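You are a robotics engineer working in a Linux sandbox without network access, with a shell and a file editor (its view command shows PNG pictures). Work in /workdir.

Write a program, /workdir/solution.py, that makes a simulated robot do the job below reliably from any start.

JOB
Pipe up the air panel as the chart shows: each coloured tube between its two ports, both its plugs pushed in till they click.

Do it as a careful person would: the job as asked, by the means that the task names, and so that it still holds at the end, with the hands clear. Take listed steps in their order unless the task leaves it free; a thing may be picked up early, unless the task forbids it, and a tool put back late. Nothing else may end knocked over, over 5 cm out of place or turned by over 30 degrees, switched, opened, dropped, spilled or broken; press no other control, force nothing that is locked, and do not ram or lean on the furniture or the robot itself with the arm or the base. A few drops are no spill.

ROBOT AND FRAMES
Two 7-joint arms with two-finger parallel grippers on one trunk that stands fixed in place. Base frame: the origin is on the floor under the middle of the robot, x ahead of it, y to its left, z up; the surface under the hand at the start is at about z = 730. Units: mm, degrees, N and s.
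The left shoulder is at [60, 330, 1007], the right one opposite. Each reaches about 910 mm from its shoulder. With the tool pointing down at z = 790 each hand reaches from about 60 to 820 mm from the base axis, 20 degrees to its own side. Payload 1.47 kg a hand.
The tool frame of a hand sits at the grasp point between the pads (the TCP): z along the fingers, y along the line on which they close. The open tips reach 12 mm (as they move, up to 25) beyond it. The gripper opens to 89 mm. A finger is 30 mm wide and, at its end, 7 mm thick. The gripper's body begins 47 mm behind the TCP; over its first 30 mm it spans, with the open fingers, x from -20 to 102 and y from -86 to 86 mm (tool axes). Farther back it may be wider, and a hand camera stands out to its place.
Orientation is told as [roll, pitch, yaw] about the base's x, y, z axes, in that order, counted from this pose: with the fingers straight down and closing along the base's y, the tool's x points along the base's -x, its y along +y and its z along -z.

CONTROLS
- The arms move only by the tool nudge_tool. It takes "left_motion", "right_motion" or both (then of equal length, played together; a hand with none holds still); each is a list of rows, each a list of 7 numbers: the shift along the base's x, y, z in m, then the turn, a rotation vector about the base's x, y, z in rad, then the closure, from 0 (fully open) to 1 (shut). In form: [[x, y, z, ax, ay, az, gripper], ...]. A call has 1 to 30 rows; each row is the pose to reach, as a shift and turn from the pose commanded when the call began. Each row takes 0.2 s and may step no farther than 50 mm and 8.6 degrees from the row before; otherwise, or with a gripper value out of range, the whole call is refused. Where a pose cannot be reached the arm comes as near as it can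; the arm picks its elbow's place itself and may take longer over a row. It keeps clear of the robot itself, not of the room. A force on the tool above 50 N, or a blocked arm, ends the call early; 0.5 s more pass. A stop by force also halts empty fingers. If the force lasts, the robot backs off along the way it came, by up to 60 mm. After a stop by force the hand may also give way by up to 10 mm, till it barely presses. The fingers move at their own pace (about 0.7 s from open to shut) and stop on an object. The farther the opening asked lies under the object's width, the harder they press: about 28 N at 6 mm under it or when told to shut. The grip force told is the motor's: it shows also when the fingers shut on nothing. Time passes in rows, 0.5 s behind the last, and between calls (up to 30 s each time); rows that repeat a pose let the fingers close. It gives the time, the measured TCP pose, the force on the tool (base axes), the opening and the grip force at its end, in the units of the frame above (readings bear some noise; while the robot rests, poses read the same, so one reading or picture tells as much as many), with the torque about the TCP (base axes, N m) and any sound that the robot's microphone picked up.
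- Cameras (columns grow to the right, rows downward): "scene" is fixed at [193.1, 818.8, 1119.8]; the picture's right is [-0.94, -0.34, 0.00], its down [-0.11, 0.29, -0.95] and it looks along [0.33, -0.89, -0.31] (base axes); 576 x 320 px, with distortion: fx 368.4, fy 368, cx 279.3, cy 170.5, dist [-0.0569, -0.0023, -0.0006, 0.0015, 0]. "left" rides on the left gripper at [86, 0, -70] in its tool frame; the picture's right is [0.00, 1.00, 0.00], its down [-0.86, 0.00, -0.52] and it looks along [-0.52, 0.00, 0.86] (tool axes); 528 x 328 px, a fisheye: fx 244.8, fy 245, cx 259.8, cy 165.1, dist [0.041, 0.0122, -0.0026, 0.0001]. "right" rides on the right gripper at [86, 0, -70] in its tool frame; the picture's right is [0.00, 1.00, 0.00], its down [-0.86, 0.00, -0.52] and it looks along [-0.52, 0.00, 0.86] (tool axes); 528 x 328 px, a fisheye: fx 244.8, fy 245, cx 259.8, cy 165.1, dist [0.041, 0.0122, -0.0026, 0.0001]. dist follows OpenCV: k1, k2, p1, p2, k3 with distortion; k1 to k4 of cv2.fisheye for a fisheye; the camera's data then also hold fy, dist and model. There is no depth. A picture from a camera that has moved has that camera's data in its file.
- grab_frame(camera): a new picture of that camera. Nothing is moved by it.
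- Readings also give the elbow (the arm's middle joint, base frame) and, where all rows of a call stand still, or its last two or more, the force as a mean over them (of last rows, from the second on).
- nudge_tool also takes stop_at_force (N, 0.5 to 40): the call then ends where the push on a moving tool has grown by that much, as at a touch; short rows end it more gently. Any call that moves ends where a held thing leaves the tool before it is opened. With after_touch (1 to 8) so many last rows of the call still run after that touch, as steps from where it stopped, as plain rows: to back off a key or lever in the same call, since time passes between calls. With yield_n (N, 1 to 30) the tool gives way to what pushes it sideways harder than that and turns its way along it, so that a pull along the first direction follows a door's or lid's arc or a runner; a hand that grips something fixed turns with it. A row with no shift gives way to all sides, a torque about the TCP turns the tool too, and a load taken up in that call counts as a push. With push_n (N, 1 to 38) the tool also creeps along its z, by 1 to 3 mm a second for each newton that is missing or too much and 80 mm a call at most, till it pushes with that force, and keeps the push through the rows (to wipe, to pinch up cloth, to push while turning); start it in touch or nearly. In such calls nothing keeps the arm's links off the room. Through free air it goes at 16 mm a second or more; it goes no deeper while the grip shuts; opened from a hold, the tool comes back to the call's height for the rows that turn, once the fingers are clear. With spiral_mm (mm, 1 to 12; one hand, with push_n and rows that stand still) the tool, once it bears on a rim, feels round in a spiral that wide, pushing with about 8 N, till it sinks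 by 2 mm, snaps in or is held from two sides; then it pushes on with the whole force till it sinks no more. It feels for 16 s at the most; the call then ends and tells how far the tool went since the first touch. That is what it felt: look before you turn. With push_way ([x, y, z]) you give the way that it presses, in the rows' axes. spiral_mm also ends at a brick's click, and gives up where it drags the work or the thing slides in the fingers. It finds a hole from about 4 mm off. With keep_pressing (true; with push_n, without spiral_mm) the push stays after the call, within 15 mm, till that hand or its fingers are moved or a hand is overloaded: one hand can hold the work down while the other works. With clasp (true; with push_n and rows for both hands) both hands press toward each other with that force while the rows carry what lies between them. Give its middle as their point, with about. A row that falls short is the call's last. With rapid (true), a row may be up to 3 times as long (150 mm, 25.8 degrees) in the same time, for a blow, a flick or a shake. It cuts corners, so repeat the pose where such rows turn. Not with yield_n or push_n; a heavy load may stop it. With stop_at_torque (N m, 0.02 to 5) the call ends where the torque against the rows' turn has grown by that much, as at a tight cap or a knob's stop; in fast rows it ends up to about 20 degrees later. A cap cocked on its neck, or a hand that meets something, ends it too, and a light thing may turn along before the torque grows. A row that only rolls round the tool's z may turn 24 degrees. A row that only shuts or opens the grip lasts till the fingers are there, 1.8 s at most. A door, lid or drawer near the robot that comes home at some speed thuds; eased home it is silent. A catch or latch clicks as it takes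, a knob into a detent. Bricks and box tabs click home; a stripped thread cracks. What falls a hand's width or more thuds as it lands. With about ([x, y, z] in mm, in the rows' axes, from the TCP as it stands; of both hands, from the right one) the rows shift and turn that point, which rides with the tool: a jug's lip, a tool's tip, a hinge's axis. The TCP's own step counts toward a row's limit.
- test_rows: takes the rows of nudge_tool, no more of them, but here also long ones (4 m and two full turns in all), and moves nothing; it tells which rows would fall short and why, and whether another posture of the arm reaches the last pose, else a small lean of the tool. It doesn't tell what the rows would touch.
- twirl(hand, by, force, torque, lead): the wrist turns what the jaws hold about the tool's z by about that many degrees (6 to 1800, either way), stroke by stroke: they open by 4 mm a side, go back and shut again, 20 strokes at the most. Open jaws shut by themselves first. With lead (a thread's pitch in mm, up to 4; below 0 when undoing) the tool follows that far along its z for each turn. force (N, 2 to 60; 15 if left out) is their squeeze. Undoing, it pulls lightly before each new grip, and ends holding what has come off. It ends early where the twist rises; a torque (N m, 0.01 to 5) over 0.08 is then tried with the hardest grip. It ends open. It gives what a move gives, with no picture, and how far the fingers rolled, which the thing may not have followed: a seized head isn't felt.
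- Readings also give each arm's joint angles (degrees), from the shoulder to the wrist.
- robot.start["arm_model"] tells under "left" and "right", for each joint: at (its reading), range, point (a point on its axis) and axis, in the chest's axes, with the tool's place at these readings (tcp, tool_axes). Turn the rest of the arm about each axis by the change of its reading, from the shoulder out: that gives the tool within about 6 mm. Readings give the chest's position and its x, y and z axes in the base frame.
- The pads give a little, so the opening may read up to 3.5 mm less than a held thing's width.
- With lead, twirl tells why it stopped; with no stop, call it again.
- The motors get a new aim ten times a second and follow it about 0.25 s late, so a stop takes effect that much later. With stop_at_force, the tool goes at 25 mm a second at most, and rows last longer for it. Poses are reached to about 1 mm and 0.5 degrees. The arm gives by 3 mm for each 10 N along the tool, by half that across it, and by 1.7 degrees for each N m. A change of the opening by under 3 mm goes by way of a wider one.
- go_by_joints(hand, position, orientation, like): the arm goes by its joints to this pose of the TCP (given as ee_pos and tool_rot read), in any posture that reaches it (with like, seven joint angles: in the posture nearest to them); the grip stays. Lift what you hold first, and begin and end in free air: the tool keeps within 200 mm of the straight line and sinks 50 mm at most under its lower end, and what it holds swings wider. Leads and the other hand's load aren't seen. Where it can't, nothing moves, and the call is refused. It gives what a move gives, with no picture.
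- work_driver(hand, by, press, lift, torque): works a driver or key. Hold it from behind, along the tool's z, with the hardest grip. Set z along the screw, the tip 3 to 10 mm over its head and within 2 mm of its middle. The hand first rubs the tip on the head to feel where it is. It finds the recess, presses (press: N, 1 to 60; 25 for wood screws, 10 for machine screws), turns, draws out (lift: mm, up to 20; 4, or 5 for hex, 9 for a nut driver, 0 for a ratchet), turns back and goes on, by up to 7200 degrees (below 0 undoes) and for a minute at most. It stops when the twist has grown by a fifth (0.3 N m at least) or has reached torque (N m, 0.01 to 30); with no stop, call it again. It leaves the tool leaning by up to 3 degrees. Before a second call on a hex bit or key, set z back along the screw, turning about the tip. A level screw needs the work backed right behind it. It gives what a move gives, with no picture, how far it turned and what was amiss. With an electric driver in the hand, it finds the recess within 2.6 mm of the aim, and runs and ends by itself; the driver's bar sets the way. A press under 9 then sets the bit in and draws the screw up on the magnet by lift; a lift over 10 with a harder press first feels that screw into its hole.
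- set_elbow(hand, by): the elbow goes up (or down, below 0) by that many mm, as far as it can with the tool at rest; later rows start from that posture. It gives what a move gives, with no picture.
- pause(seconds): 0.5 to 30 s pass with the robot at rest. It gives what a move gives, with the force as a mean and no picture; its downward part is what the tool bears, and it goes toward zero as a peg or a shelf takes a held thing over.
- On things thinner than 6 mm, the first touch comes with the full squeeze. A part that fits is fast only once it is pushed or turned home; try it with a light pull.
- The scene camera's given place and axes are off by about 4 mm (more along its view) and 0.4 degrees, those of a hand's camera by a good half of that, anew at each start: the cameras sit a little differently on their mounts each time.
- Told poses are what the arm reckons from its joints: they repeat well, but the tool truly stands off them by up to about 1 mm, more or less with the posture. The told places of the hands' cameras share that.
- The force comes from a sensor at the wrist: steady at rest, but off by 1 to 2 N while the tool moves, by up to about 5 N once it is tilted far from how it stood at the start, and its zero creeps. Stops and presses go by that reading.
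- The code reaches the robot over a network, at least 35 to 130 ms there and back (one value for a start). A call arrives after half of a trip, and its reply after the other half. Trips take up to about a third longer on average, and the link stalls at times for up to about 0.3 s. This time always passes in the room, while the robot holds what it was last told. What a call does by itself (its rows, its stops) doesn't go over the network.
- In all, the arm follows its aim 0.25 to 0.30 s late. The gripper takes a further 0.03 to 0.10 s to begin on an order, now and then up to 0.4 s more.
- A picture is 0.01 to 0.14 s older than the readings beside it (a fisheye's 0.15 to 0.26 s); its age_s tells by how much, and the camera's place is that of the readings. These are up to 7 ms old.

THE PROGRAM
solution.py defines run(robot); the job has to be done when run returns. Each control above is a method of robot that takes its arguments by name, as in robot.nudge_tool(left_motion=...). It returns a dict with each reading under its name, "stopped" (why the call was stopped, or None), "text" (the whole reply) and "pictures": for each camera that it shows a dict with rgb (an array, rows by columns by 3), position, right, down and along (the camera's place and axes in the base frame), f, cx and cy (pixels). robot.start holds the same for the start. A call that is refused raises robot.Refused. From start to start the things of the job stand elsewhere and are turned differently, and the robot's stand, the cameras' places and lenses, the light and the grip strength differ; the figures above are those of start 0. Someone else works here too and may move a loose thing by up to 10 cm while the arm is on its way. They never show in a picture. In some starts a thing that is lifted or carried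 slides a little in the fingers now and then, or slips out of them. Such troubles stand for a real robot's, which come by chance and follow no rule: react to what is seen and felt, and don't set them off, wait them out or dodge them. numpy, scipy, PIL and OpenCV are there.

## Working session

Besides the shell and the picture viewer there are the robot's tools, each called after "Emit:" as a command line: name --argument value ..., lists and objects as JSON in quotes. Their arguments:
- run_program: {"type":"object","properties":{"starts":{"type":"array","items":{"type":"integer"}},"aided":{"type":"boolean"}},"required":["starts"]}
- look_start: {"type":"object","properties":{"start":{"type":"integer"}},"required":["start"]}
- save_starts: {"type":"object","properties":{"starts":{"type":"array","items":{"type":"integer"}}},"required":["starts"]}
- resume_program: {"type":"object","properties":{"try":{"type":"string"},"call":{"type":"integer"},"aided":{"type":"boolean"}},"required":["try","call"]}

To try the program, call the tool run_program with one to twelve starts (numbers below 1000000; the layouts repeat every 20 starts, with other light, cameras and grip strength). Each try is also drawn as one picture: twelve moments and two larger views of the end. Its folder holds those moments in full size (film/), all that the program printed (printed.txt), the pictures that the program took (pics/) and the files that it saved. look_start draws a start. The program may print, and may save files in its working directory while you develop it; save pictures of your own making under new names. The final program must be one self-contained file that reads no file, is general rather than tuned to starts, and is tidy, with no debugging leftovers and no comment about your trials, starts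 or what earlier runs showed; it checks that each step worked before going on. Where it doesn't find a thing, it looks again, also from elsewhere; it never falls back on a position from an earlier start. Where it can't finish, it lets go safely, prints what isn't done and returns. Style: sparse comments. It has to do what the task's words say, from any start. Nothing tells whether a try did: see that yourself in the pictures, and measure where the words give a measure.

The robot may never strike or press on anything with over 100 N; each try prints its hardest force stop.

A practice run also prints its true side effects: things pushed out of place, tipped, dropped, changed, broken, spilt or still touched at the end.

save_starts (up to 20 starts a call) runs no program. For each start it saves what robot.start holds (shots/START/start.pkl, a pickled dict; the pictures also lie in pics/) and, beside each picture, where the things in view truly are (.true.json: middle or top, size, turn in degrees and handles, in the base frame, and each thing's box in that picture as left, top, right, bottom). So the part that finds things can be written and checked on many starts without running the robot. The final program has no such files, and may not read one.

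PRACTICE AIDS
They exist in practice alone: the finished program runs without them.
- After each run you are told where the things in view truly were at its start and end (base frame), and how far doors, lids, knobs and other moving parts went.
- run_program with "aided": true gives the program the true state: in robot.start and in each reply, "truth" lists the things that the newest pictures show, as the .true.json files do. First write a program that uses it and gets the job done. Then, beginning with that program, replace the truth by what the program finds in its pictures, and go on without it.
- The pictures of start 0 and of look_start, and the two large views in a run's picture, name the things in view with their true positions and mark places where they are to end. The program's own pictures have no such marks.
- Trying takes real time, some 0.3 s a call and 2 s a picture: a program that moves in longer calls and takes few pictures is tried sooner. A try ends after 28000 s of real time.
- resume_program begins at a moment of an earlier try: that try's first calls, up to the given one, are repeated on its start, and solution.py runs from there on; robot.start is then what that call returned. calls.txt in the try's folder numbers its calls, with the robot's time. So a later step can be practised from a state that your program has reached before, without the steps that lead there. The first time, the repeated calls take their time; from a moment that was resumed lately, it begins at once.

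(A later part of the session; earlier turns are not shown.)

Emit:
run_program --starts '[1,8,19]' --aided true

```text
start 1: the program ran to its end; ended at 288 s after 120 calls; force stops 0; side effects: none; picture: runs/011_start1/film.png
truly, at the start (base frame, mm): blue air tube middle [463.0, 37.0, 733.0]; blue plug middle [588.0, 86.0, 736.0], turned -88.0 degrees; blue plug middle [591.0, -4.0, 736.0], turned -88.0 degrees; red air tube middle [453.0, -273.0, 733.0]; red plug middle [542.0, -171.0, 736.0], turned -61.0 degrees; red plug middle [586.0, -250.0, 736.0], turned -61.0 degrees; yellow air tube middle [428.0, 501.0, 733.0]; yellow plug middle [561.0, 524.0, 736.0], turned -100.0 degrees; yellow plug middle [546.0, 435.0, 736.0], turned -100.0 degrees; green air tube middle [377.0, 310.0, 733.0]; green plug middle [506.0, 349.0, 736.0], turned -93.0 degrees; green plug middle [502.0, 259.0, 736.0], turned -93.0 degrees; black air tube middle [366.0, 59.0, 734.0]; black plug middle [469.0, 145.0, 736.0], turned -69.0 degrees; black plug middle [501.0, 62.0, 736.0], turned -70.0 degrees
truly, at the end (base frame, mm): blue air tube middle [463.0, 37.0, 733.0]; blue plug middle [588.0, 86.0, 736.0], turned -88.0 degrees; blue plug middle [591.0, -4.0, 736.0], turned -88.0 degrees; red air tube middle [359.0, -210.0, 743.0]; red plug middle [484.0, -170.0, 737.0], turned -96.0 degrees; red plug middle [480.0, -258.0, 737.0], turned -84.0 degrees; yellow air tube middle [395.0, 478.0, 733.0]; yellow plug middle [523.0, 525.0, 737.0], turned -94.0 degrees; yellow plug middle [520.0, 428.0, 737.0], turned -85.0 degrees; green air tube middle [377.0, 310.0, 733.0]; green plug middle [506.0, 349.0, 736.0], turned -93.0 degrees; green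 plug middle [502.0, 259.0, 736.0], turned -93.0 degrees; black air tube middle [366.0, 59.0, 734.0]; black plug middle [469.0, 145.0, 736.0], turned -69.0 degrees; black plug middle [501.0, 62.0, 736.0], turned -70.0 degrees

start 8: the program ran to its end; ended at 291 s after 119 calls; force stops 0; side effects: none; picture: runs/011_start8/film.png
truly, at the start (base frame, mm): blue air tube middle [443.0, 143.0, 734.0]; blue plug middle [552.0, 221.0, 736.0], turned -72.0 degrees; blue plug middle [579.0, 134.0, 736.0], turned -73.0 degrees; red air tube middle [460.0, -88.0, 733.0]; red plug middle [591.0, -119.0, 736.0], turned -123.0 degrees; red plug middle [543.0, -195.0, 736.0], turned -123.0 degrees; yellow air tube middle [439.0, 442.0, 733.0]; yellow plug middle [521.0, 550.0, 736.0], turned -57.0 degrees; yellow plug middle [570.0, 475.0, 736.0], turned -57.0 degrees; green air tube middle [408.0, 298.0, 733.0]; green plug middle [523.0, 368.0, 736.0], turned -79.0 degrees; green plug middle [541.0, 279.0, 736.0], turned -79.0 degrees; black air tube middle [407.0, 61.0, 734.0]; black plug middle [541.0, 80.0, 737.0], turned -102.0 degrees; black plug middle [523.0, -9.0, 736.0], turned -103.0 degrees
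truly, at the end (base frame, mm): blue air tube middle [443.0, 143.0, 734.0]; blue plug middle [552.0, 221.0, 736.0], turned -72.0 degrees; blue plug middle [579.0, 134.0, 736.0], turned -73.0 degrees; red air tube middle [398.0, -144.0, 736.0]; red plug middle [530.0, -120.0, 737.0], turned -95.0 degrees; red plug middle [520.0, -168.0, 737.0], turned -81.0 degrees; yellow air tube middle [394.0, 512.0, 733.0]; yellow plug middle [519.0, 559.0, 737.0], turned -93.0 degrees; yellow plug middle [522.0, 465.0, 737.0], turned -87.0 degrees; green air tube middle [408.0, 298.0, 733.0]; green plug middle [523.0, 368.0, 736.0], turned -79.0 degrees; green plug middle [541.0, 279.0, 736.0], turned -79.0 degrees; black air tube middle [407.0, 61.0, 734.0]; black plug middle [541.0, 80.0, 737.0], turned -102.0 degrees; black plug middle [523.0, -9.0, 736.0], turned -103.0 degrees

start 19: the program ran to its end; ended at 191 s after 336 calls; force stops 0; side effects: none; picture: runs/011_start19/film.png
truly, at the start (base frame, mm): blue air tube middle [449.0, 32.0, 733.0]; blue plug middle [552.0, 119.0, 736.0], turned -69.0 degrees; blue plug middle [584.0, 35.0, 736.0], turned -69.0 degrees; red air tube middle [406.0, -220.0, 733.0]; red plug middle [532.0, -172.0, 736.0], turned -89.0 degrees; red plug middle [534.0, -262.0, 736.0], turned -89.0 degrees; yellow air tube middle [492.0, 500.0, 733.0]; yellow plug middle [627.0, 493.0, 736.0], turned -112.0 degrees; yellow plug middle [593.0, 410.0, 736.0], turned -112.0 degrees; green air tube middle [413.0, 167.0, 733.0]; green plug middle [510.0, 261.0, 736.0], turned -65.0 degrees; green plug middle [547.0, 180.0, 736.0], turned -65.0 degrees; black air tube middle [502.0, -122.0, 736.0]; black plug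 middle [603.0, -39.0, 736.0], turned -68.0 degrees; black plug middle [637.0, -122.0, 736.0], turned -68.0 degrees
truly, at the end (base frame, mm): blue air tube middle [449.0, 32.0, 733.0]; blue plug middle [552.0, 119.0, 736.0], turned -69.0 degrees; blue plug middle [584.0, 35.0, 736.0], turned -69.0 degrees; red air tube middle [405.0, -221.0, 733.0]; red plug middle [530.0, -173.0, 737.0], turned -87.0 degrees; red plug middle [534.0, -262.0, 737.0], turned -88.0 degrees; yellow air tube middle [444.0, 452.0, 733.0]; yellow plug middle [582.0, 492.0, 737.0], turned -93.0 degrees; yellow plug middle [559.0, 394.0, 737.0], turned -86.0 degrees; green air tube middle [413.0, 167.0, 733.0]; green plug middle [510.0, 261.0, 736.0], turned -65.0 degrees; green plug middle [547.0, 180.0, 736.0], turned -65.0 degrees; black air tube middle [502.0, -122.0, 736.0]; black plug middle [603.0, -39.0, 736.0], turned -68.0 degrees; black plug middle [637.0, -122.0, 736.0], turned -68.0 degrees
```

```bash
cd /workdir; grep -E "PROBE|PINCH|LAND|cannot" runs/011_start*/log.txt | cut -c1-260
```

```text
runs/011_start1/log.txt:PINCH yellow left 210.0798746748757 418.7090344991304
runs/011_start1/log.txt:LAND yellow 0 line 10 2 [(114, 47, -3), (113, -51, 2)]
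runs/011_start1/log.txt:LAND yellow 0 arc 49 0 [(116, 62, 2), (114, -43, 4)]
runs/011_start1/log.txt:LAND yellow 0 arc 49 3 [(115, 50, -2), (115, -45, 4)]
runs/011_start1/log.txt:LAND yellow 0 arc 25 3 [(115, 48, -3), (114, -45, 4)]
runs/011_start1/log.txt:LAND yellow 0 flat 49 3 [(122, 45, -16), (120, -51, 11)]
runs/011_start1/log.txt:LAND yellow 0 arc 49 1 [(115, 49, -2), (115, -45, 5)]
runs/011_start1/log.txt:LAND yellow 0 flat 49 0 [(119, 50, -11), (117, -41, 11)]
runs/011_start1/log.txt:LAND yellow 0 line 49 3 [(114, 46, -4), (116, -50, 5)]
runs/011_start1/log.txt:PINCH red right 240.84461823172754 441.3258527218681
runs/011_start1/log.txt:LAND red 20 line 10 2 [(108, 43, -3), (119, -46, 1)]
runs/011_start1/log.txt:LAND red 20 arc 49 0 [(110, 35, -11), (130, -49, 17)]
runs/011_start1/log.txt:LAND red 20 arc 49 3 [(115, 26, -16), (143, -53, 25)]
runs/011_start1/log.txt:LAND red 20 arc 25 3 [(107, 37, -3), (123, -44, 11)]
runs/011_start1/log.txt:LAND red 20 flat 49 3 [(179, 24, -40), (177, -45, 36)]
runs/011_start1/log.txt:LAND red 20 arc 49 1 [(145, 36, -22), (175, -49, 36)]
runs/011_start1/log.txt:LAND red 20 flat 49 0 [(181, 35, -31), (221, -49, 44)]
runs/011_start1/log.txt:LAND red 20 line 49 3 [(111, 41, -3), (119, -46, 3)]
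runs/011_start19/log.txt:PROBE z 755 yaw 0 lean 0 160() 160() 190(ot's body) 250(ot's body) 320(ot's body) 280(ot's body) 280(shoulder))
runs/011_start19/log.txt:PROBE z 755 yaw 90 lean 0 160() 160() 160() 250(ot's body) 320(ot's body) 280(ot's body) 160()
runs/011_start19/log.txt:PROBE z 755 yaw 150 lean 0 160() 160() 160() 250(ot's body) 320(ot's body) 280(ot's body) 160()
runs/011_start19/log.txt:PROBE z 755 yaw 0 lean 20 160() 160() 160() 190(ot's body) 250(ot's body) 190(ot's body) 190(shoulder))
runs/011_start19/log.txt:PROBE z 755 yaw 90 lean 12 160() 160() 160() 190(ot's body) 250(ot's body) 220(ot's body) 160()
runs/011_start19/log.txt:PROBE z 900 yaw 90 lean 0 160() 160() 160() 160() 220(ot's body) 190(ot's body) 160()
runs/011_start19/log.txt:PROBE z 1080 yaw 90 lean 0 160() 160() 160() 160() 160() 160() 160()
runs/011_start19/log.txt:PINCH yellow left 222.91376869143784 444.4640296647441
runs/011_start19/log.txt:LAND yellow 0 line 10 2 [(108, 52, -2), (127, -65, -2)]
runs/011_start19/log.txt:LAND yellow 0 arc 49 0 [(109, 27, -10), (127, -64, -1)]
runs/011_start19/log.txt:LAND yellow 0 arc 49 3 [(108, 48, -4), (127, -55, 3)]
runs/011_start19/log.txt:LAND yellow 0 arc 25 3 [(104, 41, -4), (126, -62, -1)]
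runs/011_start19/log.txt:LAND yellow 0 flat 49 3 [(108, 39, -10), (135, -47, 16)]
runs/011_start19/log.txt:LAND yellow 0 arc 49 1 [(103, 40, -3), (125, -51, 3)]
runs/011_start19/log.txt:LAND yellow 0 flat 49 0 [(106, 42, -8), (138, -47, 19)]
runs/011_start19/log.txt:LAND yellow 0 line 49 3 [(103, 40, -3), (127, -57, 3)]
runs/011_start19/log.txt:PINCH red right 237.49382609005073 434.0993540755638
runs/011_start8/log.txt:PINCH yellow left 208.91768679728384 418.23237109594794
runs/011_start8/log.txt:LAND yellow 0 line 10 2 [(114, 46, -3), (112, -46, 3)]
runs/011_start8/log.txt:LAND yellow 0 arc 49 0 [(115, 47, -3), (112, -43, 4)]
runs/011_start8/log.txt:LAND yellow 0 arc 49 3 [(115, 48, -2), (113, -45, 4)]
runs/011_start8/log.txt:LAND yellow 0 arc 25 3 [(115, 44, -3), (112, -43, 3)]
runs/011_start8/log.txt:LAND yellow 0 flat 49 3 [(122, 41, -16), (115, -46, 9)]
runs/011_start8/log.txt:LAND yellow 0 arc 49 1 [(115, 46, -4), (112, -45, 4)]
runs/011_start8/log.txt:LAND yellow 0 flat 49 0 [(121, 42, -15), (116, -47, 12)]
runs/011_start8/log.txt:LAND yellow 0 line 49 3 [(116, 47, -3), (112, -46, 3)]
runs/011_start8/log.txt:PINCH red right 230.28337413223858 420.79747108289155
runs/011_start8/log.txt:LAND red 20 line 10 2 [(101, 41, -2), (135, -61, 0)]
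runs/011_start8/log.txt:LAND red 20 arc 49 0 [(102, 37, -7), (153, -55, 26)]
runs/011_start8/log.txt:LAND red 20 arc 49 3 [(104, 34, -9), (159, -69, 23)]
runs/011_start8/log.txt:LAND red 20 arc 25 3 [(101, 38, -3), (270, -211, -85)]
runs/011_start8/log.txt:LAND red 20 flat 49 3 [(117, 31, -19), (206, -69, 46)]
runs/011_start8/log.txt:LAND red 20 arc 49 1 [(103, 35, -8), (178, -59, 39)]
runs/011_start8/log.txt:LAND red 20 flat 49 0 [(124, 30, -17), (355, -64, -36)]
runs/011_start8/log.txt:LAND red 20 line 49 3 [(103, 36, -5), (112, -12, 9)]
```

```bash
cd /workdir; wc -l src/*.py; cat src/a_head.py src/b_view.py
```

```text
   47 src/a_head.py
  125 src/b_view.py
  121 src/c_panel.py
  211 src/d_plugs.py
  152 src/e_rig.py
  384 src/f_job.py
    4 src/z_run.py
 1044 total
"""Pipes up the air panel: reads the chart, then plugs each tube into its two ports."""
import copy
import math
import re
from dataclasses import dataclass

import cv2
import numpy as np
from scipy import ndimage, sparse
from scipy.optimize import least_squares, minimize
from scipy.sparse.csgraph import dijkstra
from scipy.spatial.transform import Rotation

HANDS = ("left", "right")
SIDE = {"left": 1, "right": -1}
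SHOULDER = {"left": np.array([60.0, 330.0]), "right": np.array([60.0, -330.0])}
UP = np.array([0.0, 0.0, 1.0])
TOOL_AXES = np.diag([-1.0, 1.0, -1.0])
MOUNT = np.array([86.0, 0.0, -70.0])
MOUNT_AXES = np.array([[0, 1, 0], [-0.8562, 0, -0.5166], [-0.5166, 0, 0.8562]])
TABLE = 730.0

# The panel's ports from left to right: offset along its face, and their common height.
PORT_NAMES = ("OUT", "kicker A", "kicker B", "P", "1", "2", "3", "4", "lift A", "lift B")
PORT_OFFSETS = np.array([330.0, 245.0, 140.0, 45.0, 0.0, -40.0, -80.0, -120.0, -190.0, -320.0])
PORT_HEIGHT = 45.0
TABLE_DEPTH = 310.0  # so far before the face there is surely table

# Chroma of each tube colour against the grey table; black has none.
CHROMA = {"red": (0.85, 0.48), "yellow": (0.21, 0.78), "green": (-0.6, 0.11), "blue": (-0.3, -0.72)}
COLOURS = (*CHROMA, "black")


def unit(angle):
    return np.array([math.cos(math.radians(angle)), math.sin(math.radians(angle)), 0.0])


def wrap(angle):
    return (angle + 180) % 360 - 180


def turn(yaw=0.0, pitch=0.0):
    return Rotation.from_euler("xyz", [0, pitch, yaw], degrees=True)


def ramp(x, zero, one):
    return np.clip((x - zero) / (one - zero), 0, 1)


# ---------------------------------------------------------------- pictures

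class View:
    """One fisheye picture of a hand camera, with its geometry and colour maps."""

    def __init__(self, picture, hand, tcp):
        self.rgb = np.asarray(picture["rgb"])
        self.hand, self.tcp = hand, np.array(tcp, float)
        self.pos = np.array(picture["position"], float)
        self.axes = np.array([picture["right"], picture["down"], picture["along"]], float)
        self.tool = MOUNT_AXES.T @ self.axes
        self.focal = np.array([picture["f"], picture["fy"]])
        self.centre = np.array([picture["cx"], picture["cy"]])
        self.dist = np.array(picture["dist"], float)
        self.clear = np.ones(self.rgb.shape[:2], np.float32)

    def mount(self, place, axes):
        """Puts the camera where it truly sits on the tool."""
        self.pos, self.axes = self.tcp + place @ self.tool, axes @ self.tool

    def spread(self, angle):
        k, t = self.dist, angle * angle
        return 1 + t * (k[0] + t * (k[1] + t * (k[2] + t * k[3])))

    def project(self, points):
        q = (points - self.pos) @ self.axes.T
        r = np.hypot(q[..., 0], q[..., 1]) + 1e-9
        angle = np.arctan2(r, q[..., 2])
        return q[..., :2] * (angle * self.spread(angle) / r)[..., None] * self.focal + self.centre

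    def ray(self, pixels):
        m = (pixels - self.centre) / self.focal
        r = np.hypot(m[..., 0], m[..., 1]) + 1e-9
        angle = r
        for _ in range(6):
            angle = r / self.spread(angle)
        return np.concatenate([m * (np.sin(angle) / r)[..., None], np.cos(angle)[..., None]], -1) @ self.axes

    def on_plane(self, pixels, origin, normal):
        ray = self.ray(pixels)
        return self.pos + ray * ((origin - self.pos) @ normal / (ray @ normal))[..., None]

    def sample(self, image, points):
        """Values of an image of this view at a 2-D array of places."""
        return cv2.remap(image, self.project(points).astype(np.float32), None, cv2.INTER_LINEAR)

    def develop(self, white):
        """Sets how much of each tube colour, and of brass, every pixel shows."""
        rgb = self.rgb.astype(np.float32) / white.astype(np.float32)
        light = rgb.mean(-1)
        ground = cv2.medianBlur(np.clip(light * 150, 0, 255).astype(np.uint8), 61).astype(np.float32) / 150
        scale = light + 0.15 * np.clip(ground, 0.3, 1)
        a = (rgb[..., 0] - rgb[..., 1]) / scale
        b = ((rgb[..., 0] + rgb[..., 1]) / 2 - rgb[..., 2]) / scale
        chroma = np.hypot(a, b) + 1e-6
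        self.maps = {}
        for colour, (p, q) in CHROMA.items():
            full = math.hypot(p, q)
            along = (a * p + b * q) / full
            self.maps[colour] = ramp(along / full, 0.08, 0.75) * ramp(along / chroma, 0.86, 0.96)
        self.maps["black"] = ramp(light / (ground + 0.01), 0.85, 0.52) * ramp(chroma, 0.2, 0.1)
        self.brass = ramp(b, 0.06, 0.5) * ramp(b / chroma, 0.72, 0.88)
        self.painted = np.max([self.maps[c] for c in CHROMA], 0)
        self.light = light

    def table_colour(self):
        x, y = np.mgrid[300:560:6.0, -450:550:6.0]
        points = np.stack([x, y, np.full_like(x, TABLE)], -1)
        seen = self.sample(self.clear, points) > 0.9
        return np.median(self.sample(self.rgb, points)[seen], 0) if seen.sum() > 100 else None


FINGER_EDGES = np.array([[[-15, 44.4, -20], [-15, 44.4, 9]], [[-12, 44.4, 12], [10, 44.4, 12]],
                         [[15, 47.5, 12], [15, 50, 12]], [[15, 51.4, 10], [15, 51.4, 1]]])
FINGER_DEPTH = 2.5  # the pads' rounded edges make the fingers look this much nearer


def find_mount(views):
    """The camera's true place in the tool frame, from the outline of the open fingers."""
    brightest = np.max([v.rgb.mean(-1) for v in views], 0)
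    lens = copy.copy(views[0])
    lens.axes = MOUNT_AXES
    edges = np.concatenate([FINGER_EDGES, FINGER_EDGES * [1, -1, 1]])
    points = np.concatenate([np.linspace(a, b, 8) for a, b in edges])
    ahead = points + 0.01 * np.repeat(edges[:, 1] - edges[:, 0], 8, 0)

    def outline(place):
        lens.pos = place
        pixels = lens.project(points)
        t = lens.project(ahead) - pixels
        return pixels, t[:, ::-1] * [1, -1] * (np.sign(points[:, 1]) / np.linalg.norm(t, axis=1))[:, None]

    def level(pixels):
        return ndimage.map_coordinates(brightest, np.moveaxis(pixels, -1, 0)[::-1], order=1)

    def contrast(place):
        pixels, out = outline(place)
        return np.minimum(level(pixels + 2 * out), 90).mean() - level(pixels - 2 * out).mean()

    place = max(MOUNT + np.mgrid[-6:7, -6:7, -9:10:1.5].reshape(3, -1).T @ MOUNT_AXES, key=contrast)
    steps = np.arange(-4, 4.01, 0.25)
    for _ in range(2):
        pixels, out = outline(place)
        profile = level(pixels[:, None] + steps[:, None] * out[:, None])
        dark, bright = profile[:, :4].mean(1, keepdims=True), profile[:, -4:].mean(1, keepdims=True)
        edge = pixels + out * (4.125 - 8.25 * ramp(profile, dark, np.maximum(bright, dark + 1)).mean(1))[:, None]
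        sharp = (bright - dark)[:, 0] > 30
        if sharp.sum() < 24:
            return MOUNT
        place = least_squares(lambda p: ((outline(p)[0] - edge) * out).sum(1)[sharp], place,
                              loss="soft_l1", f_scale=0.3).x
    return place - FINGER_DEPTH * MOUNT_AXES[2]


def find_clear(views):
    """Which pixels are hidden neither by the open gripper nor by the lens's rim."""
    brightest = np.max([v.rgb.mean(-1) for v in views], 0)
    rows, cols = np.indices(brightest.shape)
    hidden = (brightest < 0.42 * np.median(brightest)) & (rows > 180)
    hidden |= (rows > 300) | (np.hypot(cols - views[0].centre[0], rows - views[0].centre[1]) > 268)
    hidden = cv2.morphologyEx(hidden.astype(np.uint8), cv2.MORPH_CLOSE, np.ones((13, 13), np.uint8))
    clear = 1 - cv2.dilate(hidden, np.ones((7, 7), np.uint8)).astype(np.float32)
    return np.pad(clear[2:-2, 2:-2], 2)
```

```bash
cd /workdir; cat src/c_panel.py src/d_plugs.py
```

```text
# ---------------------------------------------------------------- panel and chart

@dataclass
class Panel:
    origin: np.ndarray
    yaw: float

    @property
    def inward(self):
        return unit(self.yaw)

    @property
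    def leftward(self):
        return unit(self.yaw + 90)

    def port(self, k):
        return self.origin + PORT_OFFSETS[k] * self.leftward

    def place(self, gap, offset, height=0.0):
        """The point so far before the face, to the left of port 1 and over the table."""
        return self.origin - gap * self.inward + offset * self.leftward + (height - PORT_HEIGHT) * UP

    def gap(self, points):
        return (self.origin - points) @ self.inward

    def offset(self, points):
        return (points - self.origin) @ self.leftward

    @property
    def table(self):
        return self.origin[2] - PORT_HEIGHT


def find_ring(view, panel, guess, reach=9.0):
    """Where a port's brass ring shows on the panel's face, near a guess."""
    steps = np.arange(-reach - 10, reach + 10.1, 0.5)
    patch = guess + steps[:, None, None] * UP + steps[None, :, None] * panel.leftward
    radius = np.hypot(*np.mgrid[-20:21, -20:21]) / 2
    blur = 1.6 * np.linalg.norm(guess - view.pos) / view.focal[0]
    ring = cv2.GaussianBlur(((radius > 3) & (radius < 7.5)).astype(np.float32), (0, 0), blur)
    match = cv2.matchTemplate(view.sample(view.brass, patch), ring, cv2.TM_CCOEFF_NORMED)
    i, j = np.unravel_index(match.argmax(), match.shape)
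    if match[i, j] < 0.75 or not (0 < i < len(match) - 1 and 0 < j < len(match) - 1):
        return None
    if view.sample(view.clear, patch[i:i + 41, j:j + 41]).mean() < 0.9:
        return None
    fine = [0.25 * (a - c) / (a - 2 * b + c) for a, b, c in (match[i - 1:i + 2, j], match[i, j - 1:j + 2])]
    return patch[i + 20, j + 20] + fine[0] * UP + fine[1] * panel.leftward


def find_panel(views):
    """Where the row of ten brass rings fits best."""
    cell = 2.0
    x, y = np.mgrid[400:900:cell, -750:850:cell]
    plane = np.stack([x, y, np.full_like(x, TABLE + PORT_HEIGHT)], -1)
    spots = np.zeros(x.shape, np.float32)
    for view in views:
        brass = view.sample(view.brass * view.clear, plane)
        spots += np.clip(cv2.GaussianBlur(brass, (0, 0), 2) - cv2.GaussianBlur(brass, (0, 0), 6), -0.1, 0.12)
    best, panel = -np.inf, None
    for yaw in np.arange(-15, 15.1, 0.5):
        shifts = np.round(np.outer(PORT_OFFSETS, unit(yaw + 90)[:2]) / cell).astype(int)
        score = sum(np.roll(spots, -s, (0, 1)) for s in shifts)
        if score.max() > best:
            best, panel = score.max(), Panel(plane[np.unravel_index(score.argmax(), score.shape)], yaw)
    return panel


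def adjust(panel, views, mounts):
    """Fits the panel and both camera mounts to the rings; None unless nearly all rings are seen."""
    seen = [(v, k, find_ring(v, panel, panel.port(k))) for v in views for k in range(10)]
    seen = [(v, k, v.project(ring)) for v, k, ring in seen if ring is not None]
    if len({k for _, k, _ in seen}) < 9:
        return None

    def unpack(p):
        fitted = {}
        for hand, change in zip(HANDS, p[4:].reshape(2, 6)):
            swing = Rotation.from_rotvec(change[:3], degrees=True)
            fitted[hand] = swing.apply(mounts[hand][0]) + change[3:], swing.apply(mounts[hand][1])
        return Panel(p[:3], p[3]), fitted

    def misfit(p):
        trial, fitted = unpack(p)
        errors = [p[4:] / np.tile([0.3, 0.3, 0.3, 0.5, 0.5, 0.5], 2), [(trial.table - TABLE) / 1.0]]
        for view, k, pixel in seen:
            lens = copy.copy(view)
            lens.mount(*fitted[view.hand])
            errors.append((lens.project(trial.port(k)) - pixel) / 0.5)
        return np.concatenate(errors)

    return unpack(least_squares(misfit, np.r_[panel.origin, panel.yaw, np.zeros(12)], loss="soft_l1").x)


def read_chart(view, panel):
    """Each colour's two ports, left one first, from the chart's row of dots; None if unclear."""
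    inks = np.stack([cv2.GaussianBlur(view.maps[c] * view.clear, (0, 0), 1.3) for c in COLOURS])
    ink = inks.max(0)
    spots = ink - cv2.GaussianBlur(ink, (0, 0), 5)
    rows, cols = np.nonzero((spots == ndimage.maximum_filter(spots, 5)) & (spots > 0.15))
    rays = view.ray(np.stack([cols, rows], -1))
    rays = rays[(rays @ panel.inward > 0.4) & (np.abs(rays[:, 2]) < 0.5)]
    rays = rays / (rays @ panel.inward)[:, None]
    apart = rays[:, None] - rays[None]
    across = apart @ panel.leftward
    left, right = np.nonzero((across > 0.45) & (across < 1.6) & (np.abs(apart[..., 2]) < 0.25 * across))
    if not len(left):
        return None

    # The dots are spaced like the ports, seen in perspective.
    share = ((PORT_OFFSETS[0] - PORT_OFFSETS) / np.ptp(PORT_OFFSETS))[:, None]
    depth = np.geomspace(0.7, 1.43, 25)[:, None, None, None]
    dots = rays[left, None] * (1 - share) + rays[right, None] * share * depth
    pixels = view.project(view.pos + dots.reshape(-1, 10, 3))
    seen = np.stack([ndimage.map_coordinates(layer, pixels.T[::-1], order=1).T for layer in inks], -1)
    score = np.sort(seen, 1)[:, -2].sum(-1) + 3 * seen.max(-1).min(-1)
    best = seen[score.argmax()]
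    wiring = {colour: tuple(np.flatnonzero(best.argmax(-1) == k)) for k, colour in enumerate(COLOURS)}
    return wiring if best.max(-1).min() > 0.35 and all(len(ports) == 2 for ports in wiring.values()) else None


# ---------------------------------------------------------------- plugs and tubes

# A plug along its axis, from its middle: brass stem, coloured body, ferrule and the tube's first bit.
TIP, SHOULDER_AT, BACK, TAIL = 24.0, 12.0, -14.0, -24.0
BODY_RADIUS = 6.5
PARTS = ((TAIL - 8, TAIL, 2.0), (TAIL, BACK, 3.8), (BACK, SHOULDER_AT, BODY_RADIUS), (SHOULDER_AT, TIP, 2.5))


@dataclass(eq=False)
class Plug:
    colour: str
    centre: np.ndarray
    heading: float
    rise: float = 0.0
    score: float = 0.0

    @property
    def axis(self):
        return unit(self.heading) * math.cos(math.radians(self.rise)) + UP * math.sin(math.radians(self.rise))

    def at(self, s):
        return self.centre + s * self.axis


class Patch:
    """The pixels of one view round a plug, to be compared with a drawing of it."""

    def __init__(self, view, colour, centre, radius=40.0):
        self.pos, self.colour = view.pos, colour
        self.pixel = np.linalg.norm(centre - view.pos) / view.focal[0]
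        u, v = view.project(centre)
        rows, cols = np.indices(view.clear.shape)
        near = (np.hypot(cols - u, rows - v) < radius / self.pixel) & (view.clear > 0.5)
        if self.pixel < 0.9:
            near &= (rows + cols) % 2 == 0
        self.rays = view.ray(np.stack([cols[near], rows[near]], -1))
        self.paint, self.brass = view.maps[colour][near], view.brass[near]
        others = np.max([view.maps[c][near] for c in CHROMA if c not in (colour, "yellow")], 0)
        self.weight = 1 - 0.8 * others

    def draw(self, plug):
        """How much of each pixel the tube, ferrule, body and stem cover."""
        axis, offset = plug.axis, self.pos - plug.centre
        cos = self.rays @ axis
        sin = np.sqrt(np.maximum(1 - cos * cos, 1e-3))
        side = np.abs(self.rays @ np.cross(axis, offset)) / sin
        along = (offset @ axis - cos * (self.rays @ offset)) / (sin * sin)
        soft = 2.2 * self.pixel
        covers = []
        for start, end, radius in PARTS:
            cap = np.sqrt(np.maximum(radius ** 2 - side ** 2, 0)) * np.abs(cos) / sin
            inside = (np.minimum(along - start, end - along) + cap) * sin
            covers.append(np.clip((radius - side) / soft + 0.5, 0, 1) * np.clip(inside / soft + 0.5, 0, 1))
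        free = 1.0
        for k in range(4) if offset @ axis < 0 else range(3, -1, -1):
            covers[k], free = covers[k] * free, free * (1 - covers[k])
        return covers

    def misfit(self, plug):
        tube, _, body, stem = self.draw(plug)
        if self.colour == "yellow":
            return (self.paint - body - 0.7 * (tube + stem)) * self.weight
        return np.r_[(self.paint - body - 0.7 * tube) * self.weight, 1.5 * (self.brass - 0.8 * stem) * self.weight]

    def evidence(self, plug):
        """Sums for the share of the body and the stem that show, and of paint beside the plug."""
        tube, ferrule, body, stem = self.draw(plug)
        return np.array([[part @ (seen * self.weight), part @ self.weight] for part, seen in
                         ((body ** 2, self.paint), (stem ** 2, self.brass), (ferrule ** 2, self.paint))])


def fit_plug(views, colour, centre, table, headings=range(0, 360, 20)):
    """The pose of a plug near a place that best explains the pictures, with a score up to 1."""
    patches = [p for p in (Patch(v, colour, centre) for v in views) if len(p.rays) > 150]
    patches = sorted(patches, key=lambda p: p.pixel)[:4]
    if not patches:
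        return None
    lying = table + BODY_RADIUS

    def misfit(p, hold=1.0):
        plug = Plug(colour, p[:3], p[3], p[4])
        sunk = max(lying + 10 * abs(math.sin(math.radians(p[4]))) - p[2], 0)
        priors = [hold * 0.05 * (p[2] - lying), hold * 0.04 * p[4], sunk]
        return np.concatenate([patch.misfit(plug) for patch in patches] + [priors])

    def refine(p, hold=1.0):
        return least_squares(lambda d: misfit(p + d - 100, hold), np.full(5, 100.0), diff_step=2e-3,
                             x_scale=[1, 1, 1, 4, 4], max_nfev=12, xtol=1e-4, ftol=1e-3)

    starts = sorted((np.array([*(centre + unit(h)), h, 0.0]) for h in headings), key=lambda p: np.sum(misfit(p) ** 2))
    starts = starts[:1] + [p for p in starts if abs(wrap(p[3] - starts[0][3])) > 90][:1]
    start, fit = min(((p, refine(p)) for p in starts), key=lambda pair: pair[1].cost)
    pose = start + fit.x - 100
    if pose[2] < lying + 2.5 and abs(pose[4]) < 7:
        pose = pose + refine(pose, 200).x - 100
    plug = Plug(colour, pose[:3], wrap(pose[3]), pose[4])
    sums = sum(patch.evidence(plug) for patch in patches)
    body, stem, ferrule = sums[:, 0] / (sums[:, 1] + 1)
    plug.score = body * (0.5 + 0.5 * ramp(stem, 0.1, 0.45)) * (1 - 0.5 * ramp(ferrule, 0.5, 0.9))
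    return plug


class Survey:
    """Where each colour lies before the panel, seen from several places at once."""

    CELL = 2.0

    def __init__(self, views, panel, low, high):
        self.views, self.panel, self.low = views, panel, np.array(low, float)
        x, y = np.mgrid[low[0]:high[0]:self.CELL, low[1]:high[1]:self.CELL]
        self.grid = np.stack([x, y, np.full_like(x, panel.table)], -1)
        self.line, self.line_z, self.blob, self.blob_z = np.zeros((4, len(COLOURS), *x.shape), np.float32)
        disc = cv2.getStructuringElement(cv2.MORPH_ELLIPSE, (7, 7)).astype(np.float32)
        logs = [np.log(np.dstack([v.maps[c] for c in COLOURS]) + 0.06) for v in views]
        gap, offset = panel.gap(self.grid), panel.offset(self.grid)
        beside = (offset > PORT_OFFSETS[0] + 60) | (offset < PORT_OFFSETS[-1] - 70)
        self.beyond = gap > TABLE_DEPTH
        for height in np.arange(3.0, 66.0, 3.5):
            points = self.grid + height * UP
            total, weights = 0.0, 0.0
            for view, log in zip(views, logs):
                pixels = view.project(points).astype(np.float32)
                weight = cv2.remap(view.clear, pixels, None, cv2.INTER_LINEAR)
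                weight *= np.minimum(330 ** 2 / np.sum((points - view.pos) ** 2, -1), 1) ** 1.5
                total = total + weight[..., None] * cv2.remap(log, pixels, None, cv2.INTER_LINEAR)
                weights = weights + weight
            seen = np.exp((total + 0.03 * math.log(0.06)) / (weights[..., None] + 0.03)) - 0.06
            seen *= ((gap > (2 if height > 30 else 14)) | beside)[..., None] * (1 - 0.002 * height)
            seen[self.beyond, -1] = 0
            for k in range(len(COLOURS)):
                layer = seen[..., k].astype(np.float32)
                for best, z, value in ((self.line, self.line_z, layer),
                                       (self.blob, self.blob_z, cv2.filter2D(layer, -1, disc / disc.sum()))):
                    z[k][value > best[k]] = height
                    np.maximum(best[k], value, out=best[k])

    def cell(self, point):
        index = np.round((point[:2] - self.low) / self.CELL).astype(int)
        return tuple(np.clip(index, 0, np.array(self.grid.shape[:2]) - 1))

    def plugs(self, colour, count, skip=()):
        """The best plugs of a colour, leaving out those at the places to skip."""
        k = COLOURS.index(colour)
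        blob = self.blob[k].copy()
        for place in skip:
            blob[np.linalg.norm((self.grid - place)[..., :2], axis=-1) < 20] = 0
        found = []
        for _ in range(count + 4):
            at = np.unravel_index(blob.argmax(), blob.shape)
            if blob[at] < 0.25 or sum(p.score > 0.7 for p in found) >= count:
                break
            near = np.linalg.norm(self.grid - self.grid[at], axis=-1) < 14
            near &= (blob > 0.75 * blob[at]) & (np.abs(self.blob_z[k] - self.blob_z[k][at]) < 8)
            centre = self.grid[near].mean(0) + max(self.blob_z[k][near].mean(), BODY_RADIUS) * UP
            plug = fit_plug(self.views, colour, centre, self.panel.table)
            blob[np.linalg.norm(self.grid - self.grid[at], axis=-1) < 12] = 0
            if plug is None or plug.score < 0.4:
                continue
            for s in (-10, 0, 10):
                blob[np.linalg.norm((self.grid - plug.at(s))[..., :2], axis=-1) < 9] = 0
            if all(np.linalg.norm(plug.centre - place) > 11 for place in [*skip, *(p.centre for p in found)]):
                found.append(plug)
        return sorted(found, key=lambda p: -p.score)[:count]

    def trace(self, first, second):
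        """The tube from one plug to the other, as points some 2 mm apart."""
        k = COLOURS.index(first.colour)
        ridge = self.line[k] - 0.7 * ndimage.median_filter(self.line[k], 9)
        cost = 1 / (np.maximum(ramp(ridge, 0.08, 0.4), 0.3 * self.beyond) + 0.04)
        index = np.arange(cost.size).reshape(cost.shape)
        links = [(index[:-1], index[1:], 1), (index[:, :-1], index[:, 1:], 1),
                 (index[:-1, :-1], index[1:, 1:], 1.414), (index[:-1, 1:], index[1:, :-1], 1.414)]
        a, b = (np.concatenate([link[n].ravel() for link in links]) for n in (0, 1))
        length = np.concatenate([np.full(link[0].size, link[2]) for link in links])
        graph = sparse.csr_matrix(((cost.flat[a] + cost.flat[b]) * length, (a, b)), (cost.size, cost.size))
        start, end = (index[self.cell(p.at(TAIL - 4))] for p in (first, second))
        before = dijkstra(graph, directed=False, indices=end, return_predecessors=True)[1]
        path = [start]
        while path[-1] != end:
            path.append(before[path[-1]])
        points = self.grid.reshape(-1, 3)[path] + np.outer(ndimage.median_filter(self.line_z[k].flat[path], 21), UP)
        return ndimage.gaussian_filter1d(points, 2, axis=0, mode="nearest")


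def fit_held(view, held):
    """A held plug's pose from a view set in the hand's own axes; None if its stem is not seen."""
    patch = Patch(view, held.colour, held.centre)
    across = np.abs(patch.rays[:, 1] / -patch.rays[:, 2] * (view.pos - held.centre)[2] + view.pos[1])
    patch.weight = (across < 5.0) * 1.0
    ahead = patch.rays[:, 0] / -patch.rays[:, 2] * (view.pos - held.centre)[2] + view.pos[0] - held.centre[0]
    patch.weight *= ahead < TIP + 14

    def plug_at(p):
        return Plug(held.colour, held.centre + p[:3], held.heading, held.rise + p[3])

    def misfit(p):
        plug = plug_at(p)
        if held.colour == "black":
            errors = 1.5 * (patch.brass - 0.8 * patch.draw(plug)[3]) * patch.weight
        else:
            errors = patch.misfit(plug)
        return np.r_[errors, p * [0.15, 1.0, 1.5, 0.6]]

    start = min((np.array([s, 0.0, 0.0, 0.0]) for s in range(-16, 11, 2)), key=lambda p: np.sum(misfit(p) ** 2))
    fit = least_squares(lambda d: misfit(start + d - 100), np.full(4, 100.0), diff_step=1e-3, max_nfev=20)
    plug = plug_at(start + fit.x - 100)
    shown, drawn = patch.evidence(plug)[1]
    plug.score = shown / (drawn + 1)
    return plug if plug.score > 0.2 else None
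```

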